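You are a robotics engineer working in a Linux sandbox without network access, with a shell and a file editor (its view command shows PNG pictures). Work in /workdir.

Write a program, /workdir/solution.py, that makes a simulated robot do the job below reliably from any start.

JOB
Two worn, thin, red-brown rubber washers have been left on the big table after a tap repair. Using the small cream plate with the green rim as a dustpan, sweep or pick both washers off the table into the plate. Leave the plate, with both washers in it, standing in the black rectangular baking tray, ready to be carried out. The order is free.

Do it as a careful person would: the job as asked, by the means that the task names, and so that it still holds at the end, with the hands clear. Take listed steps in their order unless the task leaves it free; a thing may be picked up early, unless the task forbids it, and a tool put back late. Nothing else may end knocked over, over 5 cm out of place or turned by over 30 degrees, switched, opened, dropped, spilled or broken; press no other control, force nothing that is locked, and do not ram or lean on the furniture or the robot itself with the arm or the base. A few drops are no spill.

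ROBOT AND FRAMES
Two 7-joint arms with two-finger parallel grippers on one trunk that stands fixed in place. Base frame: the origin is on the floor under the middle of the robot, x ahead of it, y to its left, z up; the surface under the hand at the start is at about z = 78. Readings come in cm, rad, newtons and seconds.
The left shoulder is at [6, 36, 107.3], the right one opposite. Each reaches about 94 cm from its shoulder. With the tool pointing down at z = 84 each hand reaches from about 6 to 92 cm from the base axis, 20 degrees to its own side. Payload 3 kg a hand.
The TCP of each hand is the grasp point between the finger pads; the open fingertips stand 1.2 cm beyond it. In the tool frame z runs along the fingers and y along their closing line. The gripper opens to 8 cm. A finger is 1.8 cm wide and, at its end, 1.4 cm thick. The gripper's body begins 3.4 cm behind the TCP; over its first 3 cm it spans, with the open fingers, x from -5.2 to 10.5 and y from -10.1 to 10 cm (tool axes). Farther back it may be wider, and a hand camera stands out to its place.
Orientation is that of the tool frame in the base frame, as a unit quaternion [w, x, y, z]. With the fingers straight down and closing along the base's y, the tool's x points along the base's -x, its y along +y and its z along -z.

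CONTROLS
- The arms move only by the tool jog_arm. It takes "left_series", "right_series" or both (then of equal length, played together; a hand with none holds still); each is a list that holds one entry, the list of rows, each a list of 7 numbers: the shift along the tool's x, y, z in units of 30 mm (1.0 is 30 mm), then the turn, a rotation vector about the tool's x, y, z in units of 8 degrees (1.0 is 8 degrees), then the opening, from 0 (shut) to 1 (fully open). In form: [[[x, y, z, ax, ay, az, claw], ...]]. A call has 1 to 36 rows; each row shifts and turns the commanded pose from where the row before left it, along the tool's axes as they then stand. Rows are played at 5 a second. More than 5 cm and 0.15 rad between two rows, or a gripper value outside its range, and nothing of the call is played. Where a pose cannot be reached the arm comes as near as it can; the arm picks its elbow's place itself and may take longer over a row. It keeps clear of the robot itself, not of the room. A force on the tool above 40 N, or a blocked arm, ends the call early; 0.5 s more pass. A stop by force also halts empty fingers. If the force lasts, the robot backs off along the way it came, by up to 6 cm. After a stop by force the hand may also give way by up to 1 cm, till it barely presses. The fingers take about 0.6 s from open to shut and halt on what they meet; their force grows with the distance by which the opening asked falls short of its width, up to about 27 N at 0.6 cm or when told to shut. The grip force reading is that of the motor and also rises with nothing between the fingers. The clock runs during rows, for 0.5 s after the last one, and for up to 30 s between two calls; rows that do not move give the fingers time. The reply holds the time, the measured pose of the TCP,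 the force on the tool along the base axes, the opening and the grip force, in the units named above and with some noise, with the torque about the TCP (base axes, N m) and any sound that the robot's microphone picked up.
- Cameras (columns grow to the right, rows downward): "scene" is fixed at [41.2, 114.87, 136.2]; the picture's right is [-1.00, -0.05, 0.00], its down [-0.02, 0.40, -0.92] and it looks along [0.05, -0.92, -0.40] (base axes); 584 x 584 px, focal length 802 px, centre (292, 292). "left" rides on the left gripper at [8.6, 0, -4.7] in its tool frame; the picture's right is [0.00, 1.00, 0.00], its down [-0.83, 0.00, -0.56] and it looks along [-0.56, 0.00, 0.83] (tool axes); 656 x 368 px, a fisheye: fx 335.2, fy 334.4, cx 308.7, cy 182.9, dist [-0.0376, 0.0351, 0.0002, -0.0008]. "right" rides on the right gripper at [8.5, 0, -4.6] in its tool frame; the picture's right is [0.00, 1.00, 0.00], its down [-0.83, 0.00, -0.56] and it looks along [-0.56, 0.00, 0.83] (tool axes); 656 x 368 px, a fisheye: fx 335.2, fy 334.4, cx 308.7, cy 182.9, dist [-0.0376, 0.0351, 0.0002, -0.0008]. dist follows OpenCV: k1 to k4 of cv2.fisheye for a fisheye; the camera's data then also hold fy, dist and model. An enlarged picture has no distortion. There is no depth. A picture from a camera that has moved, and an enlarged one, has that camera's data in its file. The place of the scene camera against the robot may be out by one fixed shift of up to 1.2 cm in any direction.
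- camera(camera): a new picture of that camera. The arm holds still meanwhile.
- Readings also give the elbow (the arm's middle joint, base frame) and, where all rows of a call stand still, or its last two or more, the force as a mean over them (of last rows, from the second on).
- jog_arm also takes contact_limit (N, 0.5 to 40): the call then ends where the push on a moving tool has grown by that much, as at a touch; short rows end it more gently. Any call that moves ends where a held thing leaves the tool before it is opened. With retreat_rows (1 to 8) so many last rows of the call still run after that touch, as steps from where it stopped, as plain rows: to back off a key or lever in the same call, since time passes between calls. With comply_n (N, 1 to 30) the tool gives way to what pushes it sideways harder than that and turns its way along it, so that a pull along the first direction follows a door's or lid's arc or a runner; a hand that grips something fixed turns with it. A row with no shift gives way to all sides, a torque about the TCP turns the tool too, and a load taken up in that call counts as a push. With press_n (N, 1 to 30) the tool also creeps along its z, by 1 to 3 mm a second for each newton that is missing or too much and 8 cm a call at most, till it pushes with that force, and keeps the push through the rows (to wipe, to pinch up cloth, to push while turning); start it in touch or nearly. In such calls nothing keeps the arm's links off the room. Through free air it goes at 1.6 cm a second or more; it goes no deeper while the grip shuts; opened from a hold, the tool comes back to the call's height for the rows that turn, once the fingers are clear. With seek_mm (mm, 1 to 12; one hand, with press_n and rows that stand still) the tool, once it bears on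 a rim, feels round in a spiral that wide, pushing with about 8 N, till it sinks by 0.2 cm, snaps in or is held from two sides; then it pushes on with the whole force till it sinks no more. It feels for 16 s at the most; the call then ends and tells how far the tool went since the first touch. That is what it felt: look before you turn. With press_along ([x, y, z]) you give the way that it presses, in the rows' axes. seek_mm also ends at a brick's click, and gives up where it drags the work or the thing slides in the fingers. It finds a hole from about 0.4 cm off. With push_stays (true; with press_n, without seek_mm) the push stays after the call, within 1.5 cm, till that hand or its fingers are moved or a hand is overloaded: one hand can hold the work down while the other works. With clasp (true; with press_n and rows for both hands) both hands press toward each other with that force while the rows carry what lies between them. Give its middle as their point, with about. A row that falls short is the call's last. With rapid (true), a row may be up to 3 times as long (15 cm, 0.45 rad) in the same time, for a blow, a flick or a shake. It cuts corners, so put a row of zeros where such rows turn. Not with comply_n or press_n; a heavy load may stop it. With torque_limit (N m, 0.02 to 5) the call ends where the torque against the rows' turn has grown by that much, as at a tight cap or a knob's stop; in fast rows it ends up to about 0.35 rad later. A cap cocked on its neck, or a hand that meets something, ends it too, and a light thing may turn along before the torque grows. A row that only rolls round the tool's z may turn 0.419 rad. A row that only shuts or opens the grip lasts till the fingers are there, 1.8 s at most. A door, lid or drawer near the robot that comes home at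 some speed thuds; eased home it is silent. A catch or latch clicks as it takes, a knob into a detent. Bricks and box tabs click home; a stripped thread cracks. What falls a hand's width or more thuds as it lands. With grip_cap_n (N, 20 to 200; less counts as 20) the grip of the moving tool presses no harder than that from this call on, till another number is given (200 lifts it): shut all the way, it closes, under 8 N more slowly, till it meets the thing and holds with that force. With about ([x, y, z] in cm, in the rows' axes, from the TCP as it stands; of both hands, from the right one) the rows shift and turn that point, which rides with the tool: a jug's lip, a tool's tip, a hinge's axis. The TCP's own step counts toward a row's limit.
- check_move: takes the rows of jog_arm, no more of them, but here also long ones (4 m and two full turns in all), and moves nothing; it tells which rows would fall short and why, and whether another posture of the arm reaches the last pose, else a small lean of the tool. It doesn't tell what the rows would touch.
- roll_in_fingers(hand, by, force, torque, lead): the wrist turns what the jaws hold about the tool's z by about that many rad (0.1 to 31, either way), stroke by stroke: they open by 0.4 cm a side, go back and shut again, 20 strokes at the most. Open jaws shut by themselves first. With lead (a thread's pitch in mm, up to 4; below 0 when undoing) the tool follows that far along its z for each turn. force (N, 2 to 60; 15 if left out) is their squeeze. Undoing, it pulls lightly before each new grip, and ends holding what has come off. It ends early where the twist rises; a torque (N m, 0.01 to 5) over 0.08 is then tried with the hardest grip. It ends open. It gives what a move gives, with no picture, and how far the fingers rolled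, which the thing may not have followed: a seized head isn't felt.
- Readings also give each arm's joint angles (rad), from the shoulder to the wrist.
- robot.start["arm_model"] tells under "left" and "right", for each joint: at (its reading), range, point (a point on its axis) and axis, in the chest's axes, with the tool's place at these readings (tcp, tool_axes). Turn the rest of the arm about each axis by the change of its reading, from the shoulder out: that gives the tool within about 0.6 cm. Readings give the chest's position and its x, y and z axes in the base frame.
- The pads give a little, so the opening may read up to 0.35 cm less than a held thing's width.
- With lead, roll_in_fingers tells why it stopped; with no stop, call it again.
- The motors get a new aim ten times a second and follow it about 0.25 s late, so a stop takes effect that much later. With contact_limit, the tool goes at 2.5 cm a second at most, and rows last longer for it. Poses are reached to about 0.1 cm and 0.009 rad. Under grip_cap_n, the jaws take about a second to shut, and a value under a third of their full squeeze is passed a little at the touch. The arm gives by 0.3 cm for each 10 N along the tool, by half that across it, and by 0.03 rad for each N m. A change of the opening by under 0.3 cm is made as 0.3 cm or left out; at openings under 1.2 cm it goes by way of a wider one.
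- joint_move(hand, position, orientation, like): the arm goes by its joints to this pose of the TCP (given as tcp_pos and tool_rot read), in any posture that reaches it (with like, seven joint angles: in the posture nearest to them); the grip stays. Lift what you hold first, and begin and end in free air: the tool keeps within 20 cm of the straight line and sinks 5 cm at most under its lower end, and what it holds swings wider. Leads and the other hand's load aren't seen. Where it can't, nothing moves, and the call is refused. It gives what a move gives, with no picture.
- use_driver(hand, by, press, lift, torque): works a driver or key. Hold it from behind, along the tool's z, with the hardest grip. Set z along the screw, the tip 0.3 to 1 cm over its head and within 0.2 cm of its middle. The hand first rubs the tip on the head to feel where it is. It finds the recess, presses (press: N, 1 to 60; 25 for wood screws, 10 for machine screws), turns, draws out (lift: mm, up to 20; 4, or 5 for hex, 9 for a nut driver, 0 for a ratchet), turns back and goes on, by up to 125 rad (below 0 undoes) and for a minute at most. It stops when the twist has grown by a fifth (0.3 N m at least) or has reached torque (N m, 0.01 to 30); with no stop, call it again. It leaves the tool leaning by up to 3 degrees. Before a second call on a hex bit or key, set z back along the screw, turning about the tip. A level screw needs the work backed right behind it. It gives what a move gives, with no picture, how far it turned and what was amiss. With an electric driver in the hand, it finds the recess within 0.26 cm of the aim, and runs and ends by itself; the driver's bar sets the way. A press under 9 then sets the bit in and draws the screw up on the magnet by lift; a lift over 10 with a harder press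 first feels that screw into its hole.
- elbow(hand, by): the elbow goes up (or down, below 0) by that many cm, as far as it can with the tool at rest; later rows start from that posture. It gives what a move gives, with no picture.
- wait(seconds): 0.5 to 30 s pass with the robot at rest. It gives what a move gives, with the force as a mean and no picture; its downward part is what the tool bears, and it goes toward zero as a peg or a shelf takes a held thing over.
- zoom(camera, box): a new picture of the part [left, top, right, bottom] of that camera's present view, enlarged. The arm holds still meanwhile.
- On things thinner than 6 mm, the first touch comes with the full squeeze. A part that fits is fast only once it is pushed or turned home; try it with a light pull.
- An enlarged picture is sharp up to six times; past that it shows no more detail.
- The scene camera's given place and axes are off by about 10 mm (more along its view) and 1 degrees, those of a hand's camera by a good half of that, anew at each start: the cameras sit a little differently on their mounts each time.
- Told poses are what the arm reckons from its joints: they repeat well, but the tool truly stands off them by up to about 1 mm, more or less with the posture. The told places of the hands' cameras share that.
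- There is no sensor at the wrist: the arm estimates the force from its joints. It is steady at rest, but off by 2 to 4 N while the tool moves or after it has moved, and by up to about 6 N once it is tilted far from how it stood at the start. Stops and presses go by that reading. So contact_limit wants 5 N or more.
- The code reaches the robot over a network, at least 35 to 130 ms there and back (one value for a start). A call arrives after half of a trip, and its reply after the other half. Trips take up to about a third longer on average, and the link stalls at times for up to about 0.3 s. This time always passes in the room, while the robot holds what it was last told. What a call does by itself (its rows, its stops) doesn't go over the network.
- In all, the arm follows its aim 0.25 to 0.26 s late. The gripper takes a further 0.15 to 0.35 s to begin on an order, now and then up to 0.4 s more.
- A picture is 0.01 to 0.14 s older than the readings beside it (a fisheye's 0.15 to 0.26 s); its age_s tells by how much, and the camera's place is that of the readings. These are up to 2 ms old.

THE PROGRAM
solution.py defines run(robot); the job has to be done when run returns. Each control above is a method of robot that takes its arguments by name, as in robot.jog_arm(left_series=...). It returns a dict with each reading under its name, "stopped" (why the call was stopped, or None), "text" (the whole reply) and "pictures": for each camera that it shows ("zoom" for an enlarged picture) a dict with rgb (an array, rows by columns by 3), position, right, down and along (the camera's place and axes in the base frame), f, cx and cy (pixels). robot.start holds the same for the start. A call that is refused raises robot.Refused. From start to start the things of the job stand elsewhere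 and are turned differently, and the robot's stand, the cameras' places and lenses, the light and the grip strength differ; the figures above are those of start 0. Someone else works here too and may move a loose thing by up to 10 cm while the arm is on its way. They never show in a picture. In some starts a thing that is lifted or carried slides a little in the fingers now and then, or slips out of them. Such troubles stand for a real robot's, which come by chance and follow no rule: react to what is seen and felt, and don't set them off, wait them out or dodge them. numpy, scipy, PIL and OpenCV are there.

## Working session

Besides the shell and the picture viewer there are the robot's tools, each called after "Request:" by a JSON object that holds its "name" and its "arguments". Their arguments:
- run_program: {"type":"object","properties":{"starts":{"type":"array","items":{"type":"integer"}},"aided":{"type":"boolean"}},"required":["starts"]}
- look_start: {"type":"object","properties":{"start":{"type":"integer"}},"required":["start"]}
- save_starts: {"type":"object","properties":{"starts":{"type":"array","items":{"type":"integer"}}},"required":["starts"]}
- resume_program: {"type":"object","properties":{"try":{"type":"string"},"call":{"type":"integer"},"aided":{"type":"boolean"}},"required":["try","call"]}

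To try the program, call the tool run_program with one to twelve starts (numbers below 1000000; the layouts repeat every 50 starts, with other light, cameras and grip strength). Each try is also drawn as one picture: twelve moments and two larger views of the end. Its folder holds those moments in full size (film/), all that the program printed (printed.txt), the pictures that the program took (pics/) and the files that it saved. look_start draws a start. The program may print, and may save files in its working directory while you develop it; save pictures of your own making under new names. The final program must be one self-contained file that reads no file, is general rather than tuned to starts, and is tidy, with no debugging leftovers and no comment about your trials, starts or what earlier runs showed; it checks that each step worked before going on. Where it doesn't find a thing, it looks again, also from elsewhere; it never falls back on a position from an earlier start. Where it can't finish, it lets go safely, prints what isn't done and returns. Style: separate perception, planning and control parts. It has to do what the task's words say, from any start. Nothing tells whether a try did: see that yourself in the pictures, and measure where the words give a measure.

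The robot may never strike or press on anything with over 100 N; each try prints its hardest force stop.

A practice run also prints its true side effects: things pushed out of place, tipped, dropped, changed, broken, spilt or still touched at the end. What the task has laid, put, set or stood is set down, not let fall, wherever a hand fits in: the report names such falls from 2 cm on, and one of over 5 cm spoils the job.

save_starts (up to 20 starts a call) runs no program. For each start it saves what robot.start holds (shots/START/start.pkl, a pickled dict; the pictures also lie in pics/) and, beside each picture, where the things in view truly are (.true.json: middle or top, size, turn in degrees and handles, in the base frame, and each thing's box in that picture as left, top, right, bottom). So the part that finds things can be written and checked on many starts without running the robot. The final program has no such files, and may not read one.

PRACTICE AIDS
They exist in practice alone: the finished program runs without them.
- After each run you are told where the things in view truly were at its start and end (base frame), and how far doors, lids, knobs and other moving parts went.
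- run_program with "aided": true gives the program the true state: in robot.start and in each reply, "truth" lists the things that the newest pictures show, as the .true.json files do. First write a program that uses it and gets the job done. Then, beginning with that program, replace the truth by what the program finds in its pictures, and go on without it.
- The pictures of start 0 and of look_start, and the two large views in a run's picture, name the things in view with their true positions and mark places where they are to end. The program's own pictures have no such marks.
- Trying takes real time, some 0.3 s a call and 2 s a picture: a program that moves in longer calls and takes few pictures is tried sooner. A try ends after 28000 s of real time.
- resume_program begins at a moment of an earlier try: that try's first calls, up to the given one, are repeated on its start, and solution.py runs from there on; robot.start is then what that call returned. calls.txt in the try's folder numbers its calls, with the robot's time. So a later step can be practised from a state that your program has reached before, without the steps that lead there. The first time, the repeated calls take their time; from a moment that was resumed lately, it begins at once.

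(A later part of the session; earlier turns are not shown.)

```bash
cd /workdir; ls dev; cat dev/rig.py dev/e8.py; cat dev/aided_job.py
```

```text
aided_job.py
data.py
e1.py
e2.py
e3.py
e4.py
e5.py
e6.py
e7.py
e8.py
ev.py
evt.py
joint.py
lay.py
lib0.py
lib1.py
m1.png
m2.png
mont.py
pl.py
rig.py
t.png
tile.py
import builtins
_f = open('log.txt', 'w')
def log(*a): builtins.print(*a, file=_f, flush=True)
def tplate(hand):
    t = [t for t in hand.reply['truth'] if t['name'] == 'small plate'][0]
    ext = t['foot_top_z'][1] - t['foot_top_z'][0]
    phi = t['tilt']
    return np.array(t['centre']), phi, t
def state(hand, hold):
    c, phi, t = tplate(hand)
    u = at_height(hold.outward, 0.0)
    E = c + (9.5 * cos(phi) - 0.85 * sin(phi)) * u + (9.5 * sin(phi) + 0.85 * cos(phi)) * UP
    A = hand.pose.axes
    loc = (E - hand.pose.pos) @ A
    yo = loc[1] * np.sign(A[:, 1] @ u)
    d = (c[:2] - hold.plate.xy) @ hold.outward
    return f"[φ{phi:.0f} θ{abs(hand.pose.tilt):.0f} w{hand.opening:.1f} s{1.2 - loc[2]:.2f} g{hand.opening / 2 - yo:.1f} d{d:.1f}]"
def pad_pose(hold, roll, tilt, opening, s=1.2, inward=0.0):
    p = hold.rolled(roll, tilt, opening)
    return p.shifted((s - 1.2) * p.axes[:, 2] - at_height(inward * hold.outward, 0.0))
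def straddle(hold, tilt, opening, gap=0.35, floor=0.12):
    h = floor + (opening / 2 + FINGER_THICKNESS) * sin(tilt) + FINGERTIP * cos(tilt)
    r = PLATE_RADIUS + ((h - PLATE_EDGE_HEIGHT) * sin(tilt) - opening / 2 + gap) / cos(tilt)
    return hold._pose(r, h, tilt)
def approach(hand, hold, tilt, opening, **k):
    hand.set_opening(opening)
    g = straddle(hold, tilt, opening, **k)
    hand.move(backed_off(g, 4).shifted(4 * UP), backed_off(g, 3))
    hand.move(g, pace=hand.SLOW, guarded=True)
    return g
def leave(hand, hold):
    if hand.asked_opening < 2.5: hand.set_opening(3.4)
    a = hand.aim.shifted(at_height(0.5 * hold.outward, 0.1))
    hand.move(a, backed_off(a, 4), backed_off(a, 4).shifted(5 * UP), pace=hand.CAREFUL)
def begin(robot):
    hand, other = Hand(robot, 'left'), Hand(robot, 'right')
    other.move(other.aim.shifted([-8, 0, 3]), Pose(np.array([28.0, -42.0, 116.0])))
    return hand
def new_hold(hand, turn, side=1):
    c, _, t = tplate(hand)
    h = RimHold(Plate(c[:2], 78.0), bearing(c) + turn, side)
    return h, f"relyaw {wrap(h.yaw - t['yaw']) % 90:.0f}"
def held(hold, roll, tilt):
    r = np.interp(roll + tilt, (11, 17.5, 29, 43, 52), (7.2, 7.0, 6.7, 6.6, 6.55)) + 5.2
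    z = np.interp(roll + tilt, (11, 29, 43), (1.43, 1.36, 1.25))
    return hold._pose(r * cos(roll) - z * sin(roll) - 5.2, r * sin(roll) + z * cos(roll), tilt)
def beside(hold, tilt, w, face, lift):
    z = lift + 1.25 * cos(tilt) + (w / 2 + 1.4) * sin(tilt)
    return hold._pose(face - w / 2 * cos(tilt) + (z - 2.0) * sin(tilt), z, tilt)
def run(robot):
    hand = begin(robot)
    play = hand._play
    out = []
    def logged(*a, **k):
        ok = play(*a, **k)
        if not ok: out.append('!!' + str([l[:100] for l in hand.reply['text'].split('\n') if 'reach' in l or 'stopped' in l])[:110] if 'contact_limit' not in k else '(touch)')
        return ok
    hand._play = logged
    go = hand.move
    TILT, W0 = 4.5, 6.5
    for turn, side, hover in ((-30, 1, -0.15), (-10, -1, 0.0), (-45, 1, 0.06), (10, -1, 0.12), (-20, 1, -0.15)):
        out.clear()
        hand.set_opening(W0)
        for _ in range(2):
            hold, info = new_hold(hand, turn, side)
            g = beside(hold, TILT, W0, 10.1, 0.0)
            go(g.shifted(6 * UP), g.shifted(3.2 * UP)); hand.settle()
            if distance(tplate(hand)[0], hold.plate.xy) < 0.3: break
        go(g.shifted(0.6 * UP), pace=hand.SLOW, guarded=True)
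        z = hand.feel_down(g.pos[2] - 0.6); hand.settle()
        dz = z - g.pos[2]
        out.append(f"touch {dz:.2f} Fz{hand.reply['left_contact_force'][2]}")
        go(beside(hold, TILT, W0, 10.1, dz + hover), beside(hold, TILT, W0, 8.7, dz + hover), pace=hand.SLOW); hand.settle()
        out.append(f"in z{hand.pose.pos[2] - g.pos[2]:.2f} Fz{hand.reply['left_contact_force'][2]}" + state(hand, hold))
        hand.move_while_opening([(hand.aim, W0), (beside(hold, TILT, 4.0, 8.6, dz + hover), 4.0), (beside(hold, 6, 2.9, 8.5, dz + 0.35), 2.9)], 4); out.append(state(hand, hold))
        hand.set_opening(0); out.append('shut' + state(hand, hold) + f"G{hand.reply['left_grip_force']} Fz{hand.reply['left_contact_force'][2]}")
        go(held(hold, 3, 7), held(hold, 6, 11), pace=hand.SLOW); out.append(state(hand, hold))
        if hand.opening > 2.3:
            out.append('NOT HOOKED')
        else:
            for roll, t in ((10, 19), (15, 27), (20, 33)):
                go(held(hold, roll, t), pace=hand.SLOW); out.append(state(hand, hold) + f"Fz{hand.reply['left_contact_force'][2]}")
            go(hand.aim.shifted(3.4 * UP), pace=hand.CAREFUL); hand.settle(); out.append('AIR' + state(hand, hold))
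            for roll, t in ((20, 33), (15, 27), (10, 19), (6, 11)):
                go(held(hold, roll, t), pace=hand.SLOW); out.append('v' + state(hand, hold))
        go(held(hold, 2.5, 6), pace=hand.SLOW); out.append('v' + state(hand, hold) + f"Fz{hand.reply['left_contact_force'][2]}")
        hand.move_while_opening([(hand.aim, hand.opening + 0.3), (beside(hold, 5, 4.0, 9.0, 0.2), 4.0), (beside(hold, 5, 5.6, 10.2, 0.15), 5.6)], 4); hand.settle(); out.append('open' + state(hand, hold))
        go(hand.aim.shifted(5 * UP), pace=hand.CAREFUL); out.append(f"end d{(tplate(hand)[0][:2] - hold.plate.xy) @ hold.outward:.1f}")
        log('hover', hover, ' '.join(out))
import pickle, time
LOG = []
import builtins
_f = open('log.txt', 'w')
def print(*a):
    builtins.print(*a, file=_f, flush=True)
    if str(a[0]).startswith('!!'): builtins.print(str(a)[:150])
def T(hand, name):
    return [t for t in hand.reply.get('truth', []) if t['name'] == name]
class World:
    def __init__(self): self.t = {}
    def take(self, reply):
        seen = {}
        for t in reply.get('truth', []):
            if 'size' in t: seen.setdefault(t['name'], []).append(t)
        for k, v in seen.items():
            if k == 'tap washer' and len(v) < 2 and k in self.t and len(self.t[k]) == 2:
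                old = self.t[k]; i = int(np.argmin([distance(o['centre'], v[0]['centre']) for o in old])); old[i] = v[0]
            else: self.t[k] = v
    def plate(self): t = self.t['small plate'][0]; return Plate(np.array(t['centre'][:2]), t['centre'][2] - 1.2)
    def tray(self): t = self.t['baking tray'][0]; return Tray(np.array(t['centre'][:2]), t['yaw'], 78.0)
    def washers(self): return [Washer(np.array(t['centre'][:2]), t['foot_top_z'][0]) for t in self.t['tap washer']]
    def clutter(self):
        c = np.array(self.t['cork'][0]['centre'][:2]); b = np.array(self.t['empty carboy'][0]['centre'][:2])
        return np.vstack([circle(c, r, z) for r in (1, 2.2) for z in (79, 80.5)] + [circle(b, 14, z, 2) for z in range(80, 125, 4)])
    def line(self):
        return ' '.join(f"{k.split()[-1]}{t['centre']}/{t['tilt']}" for k in ('small plate', 'baking tray', 'tap washer', 'cork') for t in self.t.get(k, []))

def run(robot):
    W = World(); W.take(robot.start)
    hand, other = Hand(robot, 'left'), Hand(robot, 'right')
    def say(tag):
        W.take(hand.reply)
        print(f"{tag:10s} t={hand.reply['time']:.0f} err={np.round(hand.pose.pos - hand.aim.pos, 2)} w={hand.opening} g={hand.reply['left_grip_force']} q={np.round(hand.reply['left_joint angles'], 1)} {(hand.reply['stopped'] or '')[:60]}\n      {W.line()}")
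    def shot(tag):
        hand.settle(); r = robot.camera(camera='left'); pic = r['pictures']['left']; hand.reply['truth'] = r['truth']; say(tag)
        LOG.append(dict(tag=tag, pic={k: v for k, v in pic.items()}, truth=pickle.loads(pickle.dumps(W.t)), pose=(hand.pose.pos, hand.pose.yaw, hand.pose.tilt, hand.pose.lean), opening=hand.opening))
    def go(*p, **k):
        if not hand.move(*p, **k): print('!! move failed', [l for l in hand.reply['text'].split('\n') if 'reach' in l or 'stopped' in l])
    try:
        other.move(other.aim.shifted([-8, 0, 3]), Pose(np.array([28.0, -42.0, 116.0])))
        go(Pose(np.array([50.0, 8.0, 120.0]), 0, 0, -20)); shot('survey0')
        go(Pose(np.array([42.0, 40.0, 120.0]), 0, 0, -20)); shot('survey1')
        go(view_pose(W.tray().xy, 36.0)); shot('tray')
        for turn, h in ((40, 24), (-20, 21), (-80, 20)):
            go(view_pose(W.plate().xy, h, turn)); shot('plate')
        t0 = time.process_time()
        obstacles = surface_points(W.tray(), W.clutter(), *W.washers())
        picks = plan_pickups(W.plate(), obstacles)
        lands = {s: plan_landings(W.tray(), s, W.clutter()) for s in (1, -1)}
        pairs = sorted(((a + b + abs(p.yaw - l.yaw) / 30, p, l) for a, p in picks[:12] for b, l in lands[p.side][:6]), key=lambda x: x[0])
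        print('plan time', time.process_time() - t0)
        for n, (c, p, l) in enumerate(pairs):
            pre = backed_off(p.straddle(), 4.0)
            path = [pre.shifted(8 * UP), pre, p.straddle()] + p.roll_up() + [p.aloft(), l.aloft()] + l.touch_down() + [q for q, _ in l.roll_down()]
            if hand.can_follow(path): break
        print('pair', n, round(c, 1), 'side', p.side, 'turns', round(p.yaw - bearing(p.plate.xy)), round(l.yaw - bearing(l.plate.xy)), 'land', l.plate.xy)
        hand.set_opening(PINCH_OPENING)
        go(pre.shifted(8 * UP), pre); shot('pre')
        if distance(W.plate().xy, p.plate.xy) > 0.5:
            print('!! plate moved'); p = replace(p, plate=W.plate()); pre = backed_off(p.straddle(), 4.0); go(pre); shot('pre')
        go(p.straddle(), pace=hand.SLOW, guarded=True); say('straddle')
        hand.set_opening(0); say('shut')
        go(*p.roll_up(), pace=hand.SLOW); say('rolled')
        go(p.aloft(), pace=hand.CAREFUL); shot('aloft')
        go(p.aloft().blend(l.aloft(), 0.5), pace=hand.CAREFUL); shot('midway')
        go(l.aloft(), pace=hand.CAREFUL); shot('over')
        if distance(landing_spot(W.tray()), l.plate.xy) > 0.5:
            print('!! tray moved'); l = plan_landings(W.tray(), p.side, W.clutter())[0][1]; go(l.aloft(), pace=hand.CAREFUL); shot('over')
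        go(*l.touch_down(), pace=hand.SLOW); say('down')
        rd = l.roll_down()
        for a, b in zip(rd, rd[1:]):
            if not hand.move_while_opening([a, b]): print('!! roll down', hand.reply['stopped'])
            say('roll')
        go(*l.let_go(), pace=hand.SLOW); say('free')
        go(hand.aim.shifted(6 * UP), view_pose(l.plate.xy, 30.0)); shot('placed')
        for i in range(2):
            w = max(W.washers(), key=lambda w: distance(w.xy, W.plate().xy))
            for attempt in range(3):
                rest = [x for x in W.washers() if distance(x.xy, w.xy) > 0.5]
                g = plan_washer_grasps(w, surface_points(W.tray(), W.plate(), W.clutter(), *rest))[0]
                hand.set_opening(WASHER_OPENING)
                go(g.shifted(12 * UP)); shot('washer_hi')
                go(g.shifted(3.2 * UP)); shot('washer_lo')
                w2 = max(W.washers(), key=lambda w: distance(w.xy, W.plate().xy))
                if min(distance(x.xy, w.xy) for x in W.washers()) < 0.3: break
                print('!! washer moved'); w = w2
            go(g.shifted(0.8 * UP), pace=hand.SLOW, guarded=True)
            print('touch', hand.feel_down(g.pos[2] - 0.6))
            hand.set_opening(0); say('pinch')
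            go(g.shifted(3.6 * UP), pace=hand.CAREFUL); shot('held')
            rest = [x for x in W.washers() if distance(x.xy, w.xy) > 1.5]
            d = plan_washer_drops(W.plate(), surface_points(W.tray(), W.plate(), W.clutter(), *rest))[0]
            top = d.with_z(hand.aim.pos[2])
            go(top.shifted(at_height(-8 * heading(top.yaw), 0)), pace=hand.CAREFUL); shot('before')
            go(top, pace=hand.CAREFUL); shot('above')
            go(d.shifted(0.8 * UP), pace=hand.SLOW, guarded=True)
            print('touch', hand.feel_down(d.pos[2] - 0.6))
            hand.set_opening(3.2); go(top, pace=hand.CAREFUL)
            go(top.shifted(8 * UP), view_pose(W.plate().xy, 24.0)); shot('laid')
    finally:
        for e in LOG: e['pic']['rgb'] = cv2.imencode('.png', e['pic']['rgb'])[1]
        pickle.dump(LOG, open('log.pkl', 'wb'))
```

```bash
cd /workdir; cat dev/data.py dev/pl.py dev/ev.py dev/lay.py; ls runs/013_start0 runs/009_start0; ls shots/0; cat runs/013_start0/log.txt | head -80
```

```text
import pickle, glob, cv2, numpy as np
def load(run):
    L = pickle.load(open(f'{run}/log.pkl', 'rb'))
    for e in L:
        e['pic']['rgb'] = cv2.imdecode(e['pic']['rgb'], cv2.IMREAD_COLOR)
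    return L
def sheet(imgs, out, cols=3, w=520, labels=None):
    ims = []
    for i, im in enumerate(imgs):
        if im.ndim == 2: im = np.dstack([im] * 3)
        im = cv2.resize(np.clip(im, 0, 255).astype(np.uint8), (w, int(round(w * imgs[0].shape[0] / imgs[0].shape[1]))), interpolation=cv2.INTER_AREA)
        if labels: cv2.putText(im, str(labels[i]), (4, 14), 0, 0.45, (255, 255, 0), 1)
        ims.append(im)
    while len(ims) % cols: ims.append(np.zeros_like(ims[0]))
    cv2.imwrite(out, np.vstack([np.hstack(ims[i:i + cols]) for i in range(0, len(ims), cols)])[:, :, ::-1])
OLD = sorted(r for r in glob.glob('runs/00[89]_*'))
import sys, time; sys.path.insert(0,'dev')
from data import *
exec(open('src/a_head.py').read()+open('src/b_perception.py').read())
def view(L, e, mount=np.zeros(6)):
    return View(e['pic'], Pose(*e['pose']), e['opening'], mount, cloth_shade(L[0]['pic']))
def tr(e, name, i=0): return np.array(e['truth'][name][i]['centre'])
def calib(L):
    es=[e for e in L if e['tag']=='plate'][:3]
    vs=[view(L,e) for e in es]; ps=[find_plate(v) for v in vs]
    return fit_mount(vs,ps), es, ps
np.set_printoptions(precision=2, suppress=True, linewidth=200)
exec(open('dev/pl.py').read())
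for extra in (0,1):
  for r in OLD:
    L=load(r)
    es=[e for e in L if e['tag']=='plate'][:3]
    vs=[view(L,e) for e in es]; ps=[find_plate(v) for v in vs]
    m,p,res=fit_mount(vs,ps)
    if extra:
        e=[e for e in L if e['tag']=='pre'][0]; v=view(L,e,m); q=fit_plate(v,p)
        if q is not None and distance(q.xy,p.xy)<1: m,p,res=fit_mount(vs+[v],ps+[q])
    o=[]
    for e in L:
        v=view(L,e,m)
        if e['tag'] in('survey0','pre','placed','laid','above'):
            c=tr(e,'small plate'); q=fit_plate(v,Plate(c[:2]+0.5,c[2]-1.2))
            o.append(e['tag'][:4]+('None' if q is None else f"{distance(q.xy,c):.2f}/{q.base-c[2]+1.2:.1f}"))
        if e['tag'] in('washer_hi','washer_lo'):
            W=find_washers(v,78.0,e['pose'][0][:2],5)
            o.append(e['tag'][-2:]+str([float(np.round(min(distance(w.xy,t['centre']) for t in e['truth']['tap washer']),2)) for w in W]))
    print(r[5:], 'err %.2f res %.3f'%(distance(p.xy,tr(es[0],'small plate')),res),' '.join(o))
import pickle, json, glob, os, sys
import numpy as np
lo=int(sys.argv[1]) if len(sys.argv)>1 else 0
for s in sorted(int(x) for x in os.listdir('shots')):
    if s<lo: continue
    d=pickle.load(open(f'shots/{s}/start.pkl','rb'))
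    T={}
    for c in ('scene','left','right'):
        for t in json.load(open(f'shots/{s}/pics/000_{c}.true.json'))['things']:
            if 'size' not in t: 
                print('   ??',str(t)[:200]); continue
            T[(t['name'],tuple(t['centre']))]=t
    out=[]
    for k in sorted(T):
        t=T[k]
        if t['name'] in('baking tray','cork','empty carboy','small plate','tap washer'):
            out.append(f"{t['name'].split()[-1]}({t['centre'][0]:.0f},{t['centre'][1]:.0f}"+(f",{t['yaw']:.0f}°" if t['name'] in('baking tray','cork') else '')+')')
    print(s,' '.join(out),'cam',np.round(d['pictures']['scene']['position']), d['chest position'][2])
runs/009_start0:
calls.txt
film
film.png
log.pkl
log.txt
pics
printed.txt
solution.py

runs/013_start0:
calls.txt
film
film.png
log.txt
pics
printed.txt
solution.py
pics
start.pkl
hover -0.15 (touch) touch -0.03 Fz-0.2 in z-0.05 Fz4.8[φ0 θ4 w6.6 s1.96 g-0.3 d-0.1] [φ3 θ7 w3.2 s2.34 g-1.1 d0.2] shut[φ5 θ8 w2.4 s2.42 g-1.1 d0.0]G26.8 Fz8.3 [φ8 θ12 w1.8 s2.80 g-1.3 d-0.1] [φ11 θ20 w1.1 s3.27 g-1.4 d-0.4]Fz4.1 [φ15 θ28 w0.7 s3.72 g-1.2 d-0.6]Fz0.9 [φ20 θ33 w0.5 s4.03 g-0.8 d-0.9]Fz-2.8 AIR[φ31 θ34 w0.6 s2.82 g-0.2 d-1.0] v[φ17 θ34 w1.0 s2.83 g-0.4 d-1.7] v[φ13 θ28 w1.3 s2.78 g-0.6 d-1.4] v[φ10 θ21 w1.6 s2.69 g-0.7 d-1.1] v[φ8 θ12 w1.7 s2.76 g-1.3 d-0.2] v[φ8 θ11 w1.8 s2.69 g-1.3 d-0.2]Fz15.4 open[φ0 θ5 w5.6 s1.67 g0.9 d-0.2] end d-0.2
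hover 0.0 (touch) touch -0.03 Fz1.8 in z0.02 Fz-0.2[φ0 θ5 w6.5 s1.92 g-0.4 d-0.3] [φ2 θ7 w3.1 s2.18 g-0.8 d0.1] shut[φ3 θ8 w2.4 s2.14 g-1.0 d0.0]G26.8 Fz5.3 [φ7 θ12 w1.7 s2.66 g-1.4 d0.0] [φ11 θ20 w1.1 s3.28 g-1.4 d-0.2]Fz2.1 [φ15 θ28 w0.7 s3.65 g-1.2 d-0.4]Fz0.6 [φ20 θ33 w0.5 s3.99 g-0.8 d-0.8]Fz-2.7 AIR[φ21 θ33 w0.5 s4.06 g-0.8 d-0.7] v[φ20 θ33 w0.5 s3.95 g-0.9 d-0.8] v[φ17 θ28 w0.6 s3.89 g-1.1 d-0.4] v[φ13 θ21 w0.9 s3.45 g-1.5 d-0.2] v[φ10 θ14 w1.4 s3.02 g-1.6 d0.0] v[φ9 θ11 w1.7 s2.90 g-1.4 d0.1]Fz19.4 open[φ0 θ5 w5.6 s1.66 g0.8 d-0.1] end d-0.1
hover 0.06 (touch) touch -0.04 Fz1.8 in z0.03 Fz0.0[φ0 θ5 w6.5 s1.90 g-0.3 d-0.4] [φ2 θ7 w3.0 s2.12 g-0.6 d-0.2] shut[φ4 θ8 w2.5 s2.28 g-0.9 d-0.2]G27.0 Fz4.4 [φ7 θ13 w1.8 s2.74 g-1.3 d0.0] [φ11 θ20 w1.1 s3.26 g-1.4 d-0.2]Fz1.8 [φ15 θ28 w0.8 s3.71 g-1.2 d-0.5]Fz0.5 [φ20 θ33 w0.6 s4.02 g-0.8 d-0.7]Fz-3.3 AIR[φ20 θ33 w0.6 s3.97 g-0.8 d-0.7] v[φ20 θ33 w0.6 s3.97 g-0.9 d-0.7] v[φ16 θ28 w0.7 s3.79 g-1.1 d-0.4] v[φ15 θ22 w1.1 s3.68 g-1.1 d-0.3] v[φ11 θ15 w1.4 s3.13 g-1.5 d-0.0] v[φ9 θ11 w1.8 s2.78 g-1.4 d0.1]Fz18.5 open[φ0 θ5 w5.6 s1.69 g0.8 d0.0] end d0.0
hover 0.12 (touch) touch -0.02 Fz1.3 in z0.10 Fz0.8[φ0 θ5 w6.5 s1.81 g-0.1 d-0.6] [φ1 θ6 w3.3 s1.84 g-0.2 d-0.5] shut[φ1 θ6 w3.3 s1.82 g-0.3 d-0.5]G26.3 Fz1.3 [φ4 θ12 w2.7 s1.70 g-0.2 d-1.0] NOT HOOKED v[φ0 θ7 w2.9 s1.22 g-0.1 d-0.9]Fz5.9 open[φ0 θ5 w5.6 s1.69 g1.5 d-0.8] end d-0.8
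hover -0.15 (touch) touch -0.02 Fz0.3 in z-0.05 Fz2.2[φ0 θ4 w6.6 s1.96 g-0.5 d-0.1] [φ3 θ7 w3.2 s2.33 g-1.0 d0.2] shut[φ4 θ8 w2.4 s2.31 g-1.1 d0.0]G26.5 Fz6.8 [φ7 θ12 w1.8 s2.62 g-1.3 d-0.1] [φ11 θ20 w1.1 s3.27 g-1.4 d-0.3]Fz1.8 [φ15 θ28 w0.8 s3.62 g-1.2 d-0.6]Fz-0.1 [φ20 θ33 w0.6 s3.95 g-0.8 d-0.8]Fz-2.9 AIR[φ21 θ33 w0.6 s4.07 g-0.7 d-0.7] v[φ20 θ33 w0.6 s3.92 g-0.8 d-0.7] v[φ16 θ28 w0.7 s3.79 g-1.2 d-0.4] v[φ12 θ21 w1.1 s3.41 g-1.4 d-0.1] v[φ11 θ15 w1.4 s3.15 g-1.5 d0.0] v[φ9 θ11 w1.9 s2.85 g-1.4 d0.1]Fz18.6 open[φ0 θ5 w5.6 s1.68 g0.6 d0.1] end d0.1
```

View /workdir/runs/009_start0/film.png

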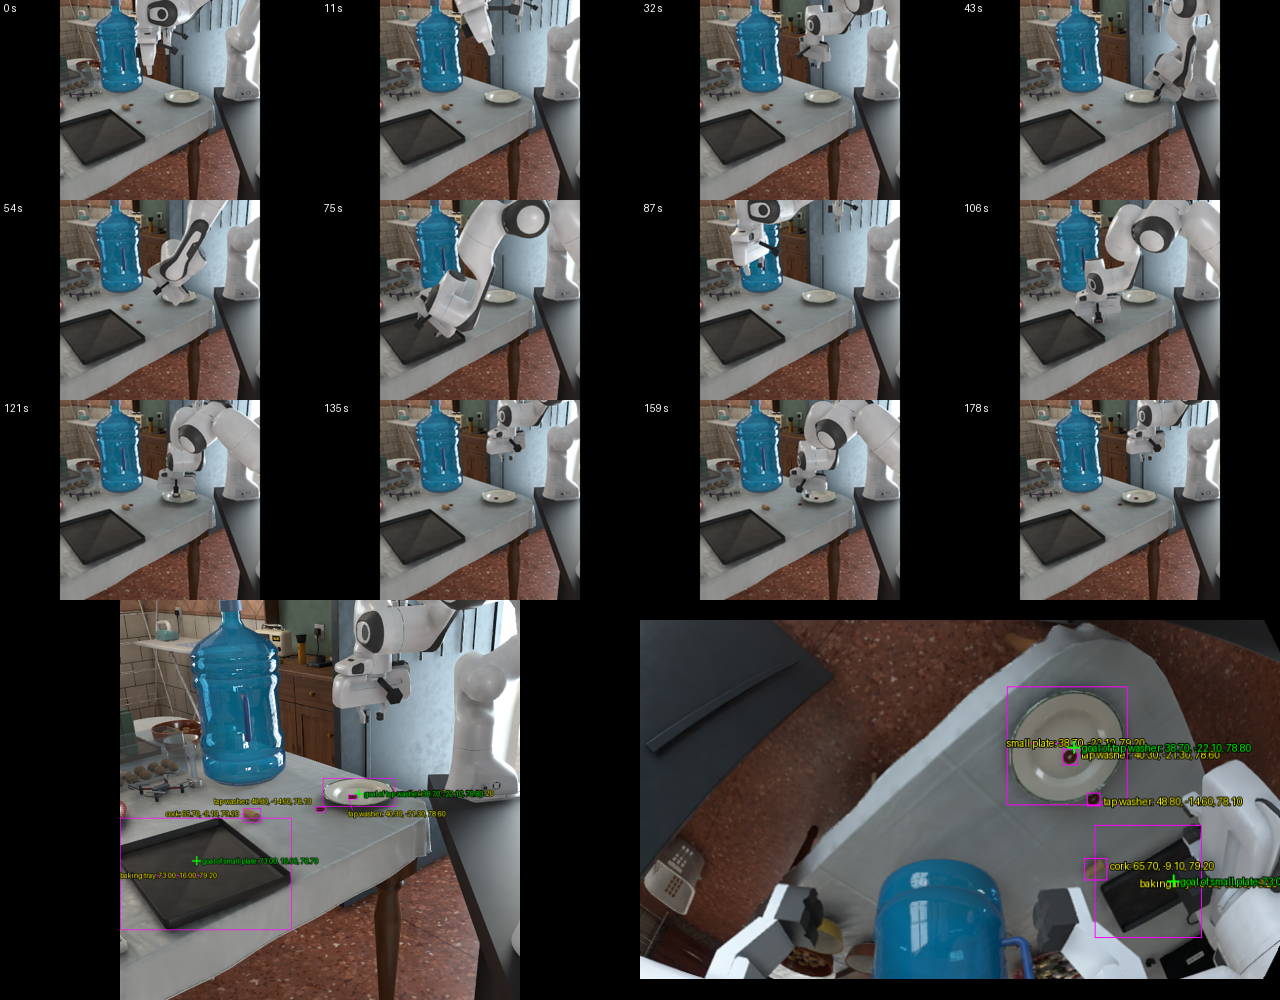

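```bash
cd /workdir; python dev/lay.py; cat runs/009_start0/log.txt | head -90
```

```text
0 tray(73,16,-53°) cork(66,-9,45°) carboy(72,-40) plate(37,-22) washer(58,5) washer(64,-14) cam [ 41. 115. 136.] 107.3
1 tray(81,14,136°) cork(73,-9,45°) carboy(80,-40) plate(49,-22) washer(54,-3) washer(68,4) cam [143. -18. 108.] 107.29
2 tray(82,16,126°) cork(69,-13,45°) carboy(76,-44) plate(52,-20) washer(47,3) washer(62,9) cam [139. -26. 111.] 107.3
3 tray(81,13,-122°) cork(66,-9,45°) carboy(72,-40) plate(38,-19) washer(47,13) washer(59,4) cam [ 97.  78. 122.] 107.32
4 tray(80,18,-41°) cork(66,-9,45°) carboy(72,-40) plate(35,-13) washer(57,3) washer(59,8) cam [144. -24. 111.] 107.31
5 tray(84,9,-139°) cork(66,-9,45°) carboy(72,-40) plate(40,-15) washer(46,2) washer(60,3) cam [ 11. -74. 107.] 107.3
6 tray(84,14,-45°) cork(66,-9,45°) carboy(72,-40) plate(44,-10) washer(59,2) washer(66,-4) cam [145.  -6. 125.] 107.31
7 tray(78,18,142°) cork(66,-9,45°) carboy(72,-40) plate(39,-22) washer(58,-8) washer(61,4) cam [140.  18. 127.] 107.3
8 tray(79,9,121°) cork(66,-16,45°) carboy(72,-47) plate(45,-31) washer(53,-20) washer(62,-1) cam [ 67.  78. 123.] 107.31
9 tray(72,21,143°) cork(66,-9,45°) carboy(72,-40) plate(41,-11) washer(58,2) washer(63,1) cam [ 16.  82. 110.] 107.31
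10 tray(64,28,0°) cork(68,5,90°) carboy(94,-12) plate(57,-26) washer(45,-1) washer(56,12) cam [ 14.  75. 126.] 107.3
11 tray(81,16,45°) cork(66,-9,45°) carboy(72,-40) plate(39,-10) washer(46,9) washer(57,8) cam [134. -28. 116.] 107.3
12 tray(79,16,52°) cork(66,-9,45°) carboy(72,-40) plate(38,-11) washer(57,8) washer(58,-2) cam [ 31.  89. 107.] 107.31
13 tray(78,14,141°) cork(69,-13,45°) carboy(76,-44) plate(36,-16) washer(55,1) washer(69,-4) cam [142. -11. 121.] 107.3
14 tray(82,12,51°) cork(66,-9,45°) carboy(72,-40) plate(36,-19) washer(46,11) washer(55,8) cam [ 66.  91. 111.] 107.31
15 tray(77,15,120°) cork(66,-9,45°) carboy(72,-40) plate(38,-23) washer(48,5) washer(58,6) cam [ 22. -79. 129.] 107.29
   ?? {'name': 'disc player cord', 'centre': [94.0, 50.9, 89.5], 'corners': [[89.9, 58.9, 87.8], [89.1, 37.6, 79.7], [96.6, 39.6, 78.3], [99.7, 53.0, 117.0]], 'top_z': 117.0}
   ?? {'name': 'disc player cord', 'centre': [94.0, 50.9, 89.5], 'corners': [[89.9, 58.9, 87.8], [89.1, 37.6, 79.7], [96.6, 39.6, 78.3], [99.7, 53.0, 117.0]], 'top_z': 117.0, 'box': [389, 223, 604, 438]}
   ?? {'name': 'disc player cord', 'centre': [94.0, 50.9, 89.5], 'corners': [[89.9, 58.9, 87.8], [89.1, 37.6, 79.7], [96.6, 39.6, 78.3], [99.7, 53.0, 117.0]], 'top_z': 117.0, 'box': [601, 244, 689, 307]}
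16 tray(71,19,-44°) cork(66,-9,45°) carboy(72,-40) plate(37,-26) washer(45,2) washer(58,8) cam [ 69.  79. 130.] 107.31
17 tray(81,6,-131°) cork(66,-16,45°) carboy(72,-47) plate(40,-24) washer(46,-1) washer(63,-7) cam [  3. 106. 120.] 107.29
18 tray(80,28,-50°) cork(69,-6,45°) carboy(76,-36) plate(46,-20) washer(62,5) washer(73,5) cam [ 10. -75. 111.] 107.3
19 tray(74,23,139°) cork(66,-9,45°) carboy(72,-40) plate(41,-24) washer(58,9) washer(59,-2) cam [ 16. 119. 124.] 107.3
   ?? {'name': 'disc player cord', 'centre': [94.0, 50.9, 89.5], 'corners': [[89.9, 58.9, 87.8], [89.1, 37.6, 79.7], [96.6, 39.6, 78.3], [99.7, 53.0, 117.0]], 'top_z': 117.0, 'box': [0, 354, 41, 370]}
   ?? {'name': 'disc player cord', 'centre': [94.0, 50.9, 89.5], 'corners': [[89.9, 58.9, 87.8], [89.1, 37.6, 79.7], [96.6, 39.6, 78.3], [99.7, 53.0, 117.0]], 'top_z': 117.0, 'box': [364, 286, 425, 327]}
   ?? {'name': 'disc player cord', 'centre': [94.0, 50.9, 89.5], 'corners': [[89.9, 58.9, 87.8], [89.1, 37.6, 79.7], [96.6, 39.6, 78.3], [99.7, 53.0, 117.0]], 'top_z': 117.0, 'box': [546, 286, 683, 417]}
20 tray(75,21,-134°) cork(66,-9,45°) carboy(72,-40) plate(44,-10) washer(57,-2) washer(64,2) cam [ 12.  73. 125.] 107.29
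21 tray(44,58,10°) cork(53,35,90°) carboy(80,18) plate(50,6) washer(31,24) washer(34,40) cam [ 85. 102. 121.] 107.31
22 tray(82,9,37°) cork(66,-9,45°) carboy(72,-40) plate(45,-17) washer(60,-7) washer(61,14) cam [ 12. -69. 114.] 107.29
23 tray(38,60,-17°) cork(53,35,90°) carboy(80,18) plate(45,5) washer(37,32) washer(38,40) cam [  9. 117. 121.] 107.29
24 tray(54,62,-91°) cork(53,35,90°) carboy(80,18) plate(33,21) washer(37,42) washer(47,34) cam [-11. 112. 112.] 107.29
25 tray(77,20,-48°) cork(69,-6,45°) carboy(76,-36) plate(40,-5) washer(61,12) washer(64,-2) cam [137. -12. 118.] 107.32
26 tray(85,15,-47°) cork(66,-9,45°) carboy(72,-40) plate(40,-24) washer(43,9) washer(59,4) cam [138.  20. 117.] 107.31
   ?? {'name': 'disc player cord', 'centre': [94.0, 43.8, 89.5], 'corners': [[89.9, 51.9, 87.8], [89.1, 30.5, 79.7], [96.6, 32.5, 78.3], [99.7, 45.9, 117.0]], 'top_z': 117.0, 'box': [392, 0, 472, 211]}
   ?? {'name': 'speaker lead', 'centre': [97.8, 48.2, 117.0], 'corners': [[95.7, 46.6, 115.1], [95.9, 46.2, 111.7], [103.9, 52.8, 121.6], [103.9, 52.8, 121.6]], 'top_z': 121.6, 'box': [439, 0, 442, 28]}
   ?? {'name': 'disc player cord', 'centre': [94.0, 43.8, 89.5], 'corners': [[89.9, 51.9, 87.8], [89.1, 30.5, 79.7], [96.6, 32.5, 78.3], [99.7, 45.9, 117.0]], 'top_z': 117.0, 'box': [319, 272, 524, 471]}
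   ?? {'name': 'speaker lead', 'centre': [97.8, 48.2, 117.0], 'corners': [[95.7, 46.6, 115.1], [95.9, 46.2, 111.7], [103.9, 52.8, 121.6], [103.9, 52.8, 121.6]], 'top_z': 121.6}
   ?? {'name': 'disc player cord', 'centre': [94.0, 43.8, 89.5], 'corners': [[89.9, 51.9, 87.8], [89.1, 30.5, 79.7], [96.6, 32.5, 78.3], [99.7, 45.9, 117.0]], 'top_z': 117.0, 'box': [561, 222, 691, 345]}
   ?? {'name': 'speaker lead', 'centre': [97.8, 48.2, 117.0], 'corners': [[95.7, 46.6, 115.1], [95.9, 46.2, 111.7], [103.9, 52.8, 121.6], [103.9, 52.8, 121.6]], 'top_z': 121.6}
27 tray(71,16,46°) cork(66,-16,45°) carboy(72,-47) plate(47,-23) washer(44,2) washer(57,0) cam [ 18. -74. 121.] 107.32
28 tray(75,28,-134°) cork(69,-6,45°) carboy(76,-36) plate(46,-5) washer(65,-2) washer(65,6) cam [139.  11. 128.] 107.31
   ?? {'name': 'disc player cord', 'centre': [94.0, 50.9, 89.5], 'corners': [[89.9, 59.0, 87.8], [89.1, 37.6, 79.7], [96.6, 39.6, 78.3], [99.7, 53.0, 117.0]], 'top_z': 117.0, 'box': [474, 457, 584, 556]}
   ?? {'name': 'disc player cord', 'centre': [94.0, 50.9, 89.5], 'corners': [[89.9, 59.0, 87.8], [89.1, 37.6, 79.7], [96.6, 39.6, 78.3], [99.7, 53.0, 117.0]], 'top_z': 117.0, 'box': [345, 263, 432, 307]}
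   ?? {'name': 'disc player cord', 'centre': [94.0, 50.9, 89.5], 'corners': [[89.9, 59.0, 87.8], [89.1, 37.6, 79.7], [96.6, 39.6, 78.3], [99.7, 53.0, 117.0]], 'top_z': 117.0, 'box': [542, 280, 674, 406]}
29 tray(78,21,-34°) cork(66,-9,45°) carboy(72,-40) plate(41,-4) washer(56,-10) washer(68,-3) cam [172.  13. 144.] 107.31
survey0    t=6 err=[ 0.02  0.04 -0.02] w=8.01 g=0.1 q=[0.4 0.1 0.1 1.6 0.2 1.8 0.5] 
      plate[37.0, -21.6, 79.2]/0 tray[73.0, 16.0, 79.2]/0 washer[57.6, 4.8, 78.1]/0 washer[63.8, -14.4, 78.1]/0 cork[65.7, -9.1, 79.2]/90
survey1    t=11 err=[-0.05  0.    0.03] w=8.01 g=0.0 q=[ 0.1 -0.4 -0.2  2.1 -0.1  1.8 -0. ] 
      plate[37.0, -21.6, 79.2]/0 tray[73.0, 16.0, 79.2]/0 washer[57.6, 4.8, 78.1]/0 washer[63.8, -14.4, 78.1]/0 cork[65.7, -9.1, 79.2]/90
tray       t=16 err=[-0.03  0.05  0.08] w=8.01 g=0.1 q=[ 0.3  0.  -0.   1.9  0.   1.3 -0. ] 
      plate[37.0, -21.6, 79.2]/0 tray[73.0, 16.0, 79.2]/0 washer[57.6, 4.8, 78.1]/0 washer[63.8, -14.4, 78.1]/0 cork[65.7, -9.1, 79.2]/90
plate      t=22 err=[-0.02  0.06  0.05] w=8.01 g=0.0 q=[ 0.7  0.2  0.4  1.9 -0.1  1.   0.9] 
      plate[37.0, -21.6, 79.2]/0 tray[73.0, 16.0, 79.2]/0 washer[57.6, 4.8, 78.1]/0 washer[63.8, -14.4, 78.1]/0 cork[65.7, -9.1, 79.2]/90
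plate      t=26 err=[-0.05  0.    0.04] w=8.01 g=0.0 q=[ 0.6  0.3  0.4  2.  -0.1  0.9 -0.3] 
      plate[37.0, -21.6, 79.2]/0 tray[73.0, 16.0, 79.2]/0 washer[57.6, 4.8, 78.1]/0 washer[63.8, -14.4, 78.1]/0 cork[65.7, -9.1, 79.2]/90
plate      t=31 err=[-0.07  0.08  0.03] w=8.01 g=0.0 q=[ 0.5  0.4  0.6  1.8 -0.3  1.  -1.3] 
      plate[37.0, -21.6, 79.2]/0 tray[73.0, 16.0, 79.2]/0 washer[57.6, 4.8, 78.1]/0 washer[63.8, -14.4, 78.1]/0 cork[65.7, -9.1, 79.2]/90
plan time 0.16458761200000005
pair 0 8.2 side 1 turns -50 -100 land [73. 16.]
pre        t=38 err=[-0.08  0.06  0.1 ] w=3.01 g=0.0 q=[ 0.9  0.4  0.2  2.2 -1.1  0.4  0.2] 
      plate[37.0, -21.6, 79.2]/0 tray[73.0, 16.0, 79.2]/0 washer[57.6, 4.8, 78.1]/0 washer[63.8, -14.4, 78.1]/0 cork[65.7, -9.1, 79.2]/90
straddle   t=41 err=[-0.09  0.06  0.15] w=3.01 g=0.1 q=[ 1.   0.5  0.2  2.1 -1.2  0.4  0.2] 
      plate[37.0, -21.6, 79.2]/0 tray[73.0, 16.0, 79.2]/0 washer[57.6, 4.8, 78.1]/0 washer[63.8, -14.4, 78.1]/0 cork[65.7, -9.1, 79.2]/90
shut       t=43 err=[-0.11  0.02  0.26] w=1.82 g=27.2 q=[ 1.   0.5  0.2  2.1 -1.2  0.4  0.3] 
      plate[37.1, -21.7, 79.3]/1 tray[73.0, 16.0, 79.2]/0 washer[57.6, 4.8, 78.1]/0 washer[63.8, -14.4, 78.1]/0 cork[65.7, -9.1, 79.2]/90
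!! move failed ['stopped in row 8 (left hand): the held thing left the tool; the commanded pose is now the measured one']
rolled     t=45 err=[0. 0. 0.] w=0.0 g=21.0 q=[ 1.   0.5  0.1  2.1 -1.3  0.4  0.4] stopped in row 8 (left hand): the held thing left the tool; 
      plate[38.7, -22.1, 79.2]/0 tray[73.0, 16.0, 79.2]/0 washer[57.6, 4.8, 78.1]/0 washer[63.8, -14.4, 78.1]/0 cork[65.7, -9.1, 79.2]/90
aloft      t=49 err=[-0.07  0.03 -0.  ] w=0.0 g=21.1 q=[ 1.1  0.3  0.1  2.2 -1.6  0.6  0.6] 
      plate[38.7, -22.1, 79.2]/0 tray[73.0, 16.0, 79.2]/0 washer[57.6, 4.8, 78.1]/0 washer[63.8, -14.4, 78.1]/0 cork[65.7, -9.1, 79.2]/90
midway     t=56 err=[-0.06  0.08  0.08] w=0.0 g=20.9 q=[ 0.7  0.2 -0.1  2.3 -2.4  0.2  1. ] 
      plate[38.7, -22.1, 79.2]/0 tray[73.0, 16.0, 79.2]/0 washer[57.6, 4.8, 78.1]/0 washer[63.8, -14.4, 78.1]/0 cork[65.7, -9.1, 79.2]/90
over       t=62 err=[-0.07  0.12  0.03] w=0.0 g=21.8 q=[-0.4  0.6  0.7  1.9 -2.8  0.   0.7] 
      plate[38.7, -22.1, 79.2]/0 tray[73.0, 16.0, 79.2]/0 washer[57.6, 4.8, 78.1]/0 washer[63.8, -14.4, 78.1]/0 cork[65.7, -9.1, 79.2]/90
down       t=67 err=[-0.08  0.13  0.03] w=0.0 g=21.1 q=[-0.7  0.8  0.9  2.  -2.6  0.2  0.3] 
      plate[38.7, -22.1, 79.2]/0 tray[73.0, 16.0, 79.2]/0 washer[57.6, 4.8, 78.1]/0 washer[63.8, -14.4, 78.1]/0 cork[65.7, -9.1, 79.2]/90
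roll       t=70 err=[-0.05  0.06  0.06] w=4.58 g=0.1 q=[-0.6  0.8  0.8  2.  -2.5  0.2  0.3] 
      plate[38.7, -22.1, 79.2]/0 tray[73.0, 16.0, 79.2]/0 washer[57.6, 4.8, 78.1]/0 washer[63.8, -14.4, 78.1]/0 cork[65.7, -9.1, 79.2]/90
roll       t=72 err=[-0.07  0.05  0.04] w=7.98 g=0.1 q=[-0.5  0.8  0.7  1.9 -2.4  0.1  0.2] 
      plate[38.7, -22.1, 79.2]/0 tray[73.0, 16.0, 79.2]/0 washer[57.6, 4.8, 78.1]/0 washer[63.8, -14.4, 78.1]/0 cork[65.7, -9.1, 79.2]/90
roll       t=75 err=[-0.07  0.19 -0.04] w=7.98 g=0.1 q=[-0.   0.6  0.1  2.  -1.5 -0.2 -0.4] 
      plate[38.7, -22.1, 79.2]/0 tray[73.0, 16.0, 79.2]/0 washer[57.6, 4.8, 78.1]/0 washer[63.8, -14.4, 78.1]/0 cork[65.7, -9.1, 79.2]/90
roll       t=77 err=[-0.01  0.08  0.05] w=7.98 g=0.0 q=[-0.4  0.7  0.6  2.  -1.1  0.2 -1. ] 
      plate[38.7, -22.1, 79.2]/0 tray[73.0, 16.0, 79.2]/0 washer[57.6, 4.8, 78.1]/0 washer[63.8, -14.4, 78.1]/0 cork[65.7, -9.1, 79.2]/90
free       t=81 err=[-0.05  0.09  0.01] w=7.98 g=0.0 q=[-0.5  0.6  0.6  2.1 -1.   0.2 -1.1] 
      plate[38.7, -22.1, 79.2]/0 tray[73.0, 16.0, 79.2]/0 washer[57.6, 4.8, 78.1]/0 washer[63.8, -14.4, 78.1]/0 cork[65.7, -9.1, 79.2]/90
placed     t=88 err=[-0.11  0.08  0.01] w=7.98 g=0.1 q=[-0.4  0.2  0.8  1.9 -0.1  1.1  0.1] 
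      plate[38.7, -22.1, 79.2]/0 tray[73.0, 16.0, 79.2]/0 washer[57.6, 4.8, 78.1]/0 washer[63.8, -14.4, 78.1]/0 cork[65.7, -9.1, 79.2]/90
washer_hi  t=95 err=[-0.03  0.15  0.05] w=3.78 g=0.1 q=[-0.3  0.5  0.9  2.  -0.6  0.9 -0.5] 
      plate[38.7, -22.1, 79.2]/0 tray[73.0, 16.0, 79.2]/0 washer[57.6, 4.8, 78.1]/0 washer[63.8, -14.4, 78.1]/0 cork[65.7, -9.1, 79.2]/90
washer_lo  t=98 err=[-0.01  0.06  0.04] w=3.78 g=0.0 q=[-0.2  0.7  0.7  2.  -0.7  0.7 -0.4] 
      plate[38.7, -22.1, 79.2]/0 tray[73.0, 16.0, 79.2]/0 washer[57.6, 4.8, 78.1]/0 washer[63.8, -14.4, 78.1]/0 cork[65.7, -9.1, 79.2]/90
touch 79.23
pinch      t=107 err=[0.01 0.   0.  ] w=2.24 g=27.3 q=[-0.1  0.8  0.7  2.  -0.7  0.7 -0.4] 
      plate[38.7, -22.1, 79.2]/0 tray[73.0, 16.0, 79.2]/0 washer[57.6, 4.8, 78.2]/0 washer[63.8, -14.4, 78.1]/0 cork[65.7, -9.1, 79.2]/90
held       t=109 err=[-0.06 -0.03  0.02] w=2.24 g=27.2 q=[-0.2  0.7  0.7  2.  -0.7  0.7 -0.4] 
      plate[38.7, -22.1, 79.2]/0 tray[73.0, 16.0, 79.2]/0 washer[57.6, 4.7, 81.8]/0 washer[63.8, -14.4, 78.1]/0 cork[65.7, -9.1, 79.2]/90
before     t=116 err=[ 0.02 -0.    0.1 ] w=2.24 g=26.7 q=[ 0.2  0.7  0.8  2.  -0.7  0.8 -0.2] 
      plate[38.7, -22.1, 79.2]/0 tray[73.0, 16.0, 79.2]/0 washer[40.4, -13.3, 81.9]/1 washer[63.8, -14.4, 78.1]/0 cork[65.7, -9.1, 79.2]/90
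above      t=119 err=[ 0.01 -0.01  0.11] w=2.24 g=27.2 q=[ 0.4  0.9  0.7  1.7 -0.7  0.9 -0.1] 
      plate[38.7, -22.1, 79.2]/0 tray[73.0, 16.0, 79.2]/0 washer[40.3, -21.3, 81.9]/1 washer[63.8, -14.4, 78.1]/0 cork[65.7, -9.1, 79.2]/90
touch 79.71
laid       t=133 err=[-0.04  0.09 -0.02] w=3.25 g=0.0 q=[ 0.2  0.3  0.9  2.  -0.3  1.   0.2] 
      plate[38.8, -22.1, 79.2]/0 tray[73.0, 16.0, 79.2]/0 washer[40.3, -21.3, 78.6]/0 washer[63.8, -14.4, 78.1]/0 cork[65.7, -9.1, 79.2]/90
washer_hi  t=140 err=[-0.05  0.09 -0.02] w=3.85 g=0.1 q=[ 0.3  1.   0.7  1.1 -0.6  1.2 -0.4] 
      plate[38.8, -22.1, 79.2]/0 tray[73.0, 16.0, 79.2]/0 washer[40.3, -21.3, 78.6]/0 washer[63.8, -14.4, 78.1]/0 cork[65.7, -9.1, 79.2]/90
washer_lo  t=142 err=[-0.05  0.09  0.  ] w=3.85 g=0.1 q=[ 0.3  1.1  0.6  1.1 -0.6  1.1 -0.4] 
      plate[38.8, -22.1, 79.2]/0 tray[73.0, 16.0, 79.2]/0 washer[40.3, -21.3, 78.6]/0 washer[63.8, -14.4, 78.1]/0 cork[65.7, -9.1, 79.2]/90
touch 79.24
pinch      t=152 err=[0.01 0.   0.  ] w=2.24 g=27.1 q=[ 0.4  1.2  0.6  1.1 -0.6  1.1 -0.4] 
      plate[38.8, -22.1, 79.2]/0 tray[73.0, 16.0, 79.2]/0 washer[40.3, -21.3, 78.6]/0 washer[63.8, -14.4, 78.2]/0 cork[65.7, -9.1, 79.2]/90
held       t=154 err=[-0.03  0.   -0.04] w=2.24 g=26.6 q=[ 0.4  1.1  0.6  1.1 -0.6  1.1 -0.4] 
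      plate[38.8, -22.1, 79.2]/0 tray[73.0, 16.0, 79.2]/0 washer[40.3, -21.3, 78.6]/0 washer[63.8, -14.4, 81.7]/0 cork[65.7, -9.1, 79.2]/90
!! move failed ['stopped in row 17 (left hand): the held thing left the tool; the commanded pose is now the measured one']
before     t=159 err=[ 0.04  0.01 -0.02] w=0.0 g=19.6 q=[ 0.2  0.8  0.8  1.8 -0.7  0.8 -0.6] 
      plate[38.8, -22.1, 79.2]/0 tray[73.0, 16.0, 79.2]/0 washer[40.3, -21.3, 78.6]/0 washer[48.8, -14.6, 78.1]/180 cork[65.7, -9.1, 79.2]/90
above      t=163 err=[ 0.01 -0.01  0.01] w=0.0 g=19.6 q=[ 0.4  0.9  0.8  1.7 -0.8  0.9 -0.6] 
      plate[38.8, -22.1, 79.2]/0 tray[73.0, 16.0, 79.2]/0 washer[40.3, -21.3, 78.6]/0 washer[48.8, -14.6, 78.1]/180 cork[65.7, -9.1, 79.2]/90
touch 79.74
laid       t=178 err=[ 0.   -0.04 -0.01] w=3.18 g=0.0 q=[ 0.2  0.3  0.9  2.  -0.3  1.   0.2] 
      plate[38.7, -22.1, 79.2]/0 tray[73.0, 16.0, 79.2]/0 washer[40.3, -21.3, 78.6]/0 washer[48.8, -14.6, 78.1]/180 cork[65.7, -9.1, 79.2]/90
```

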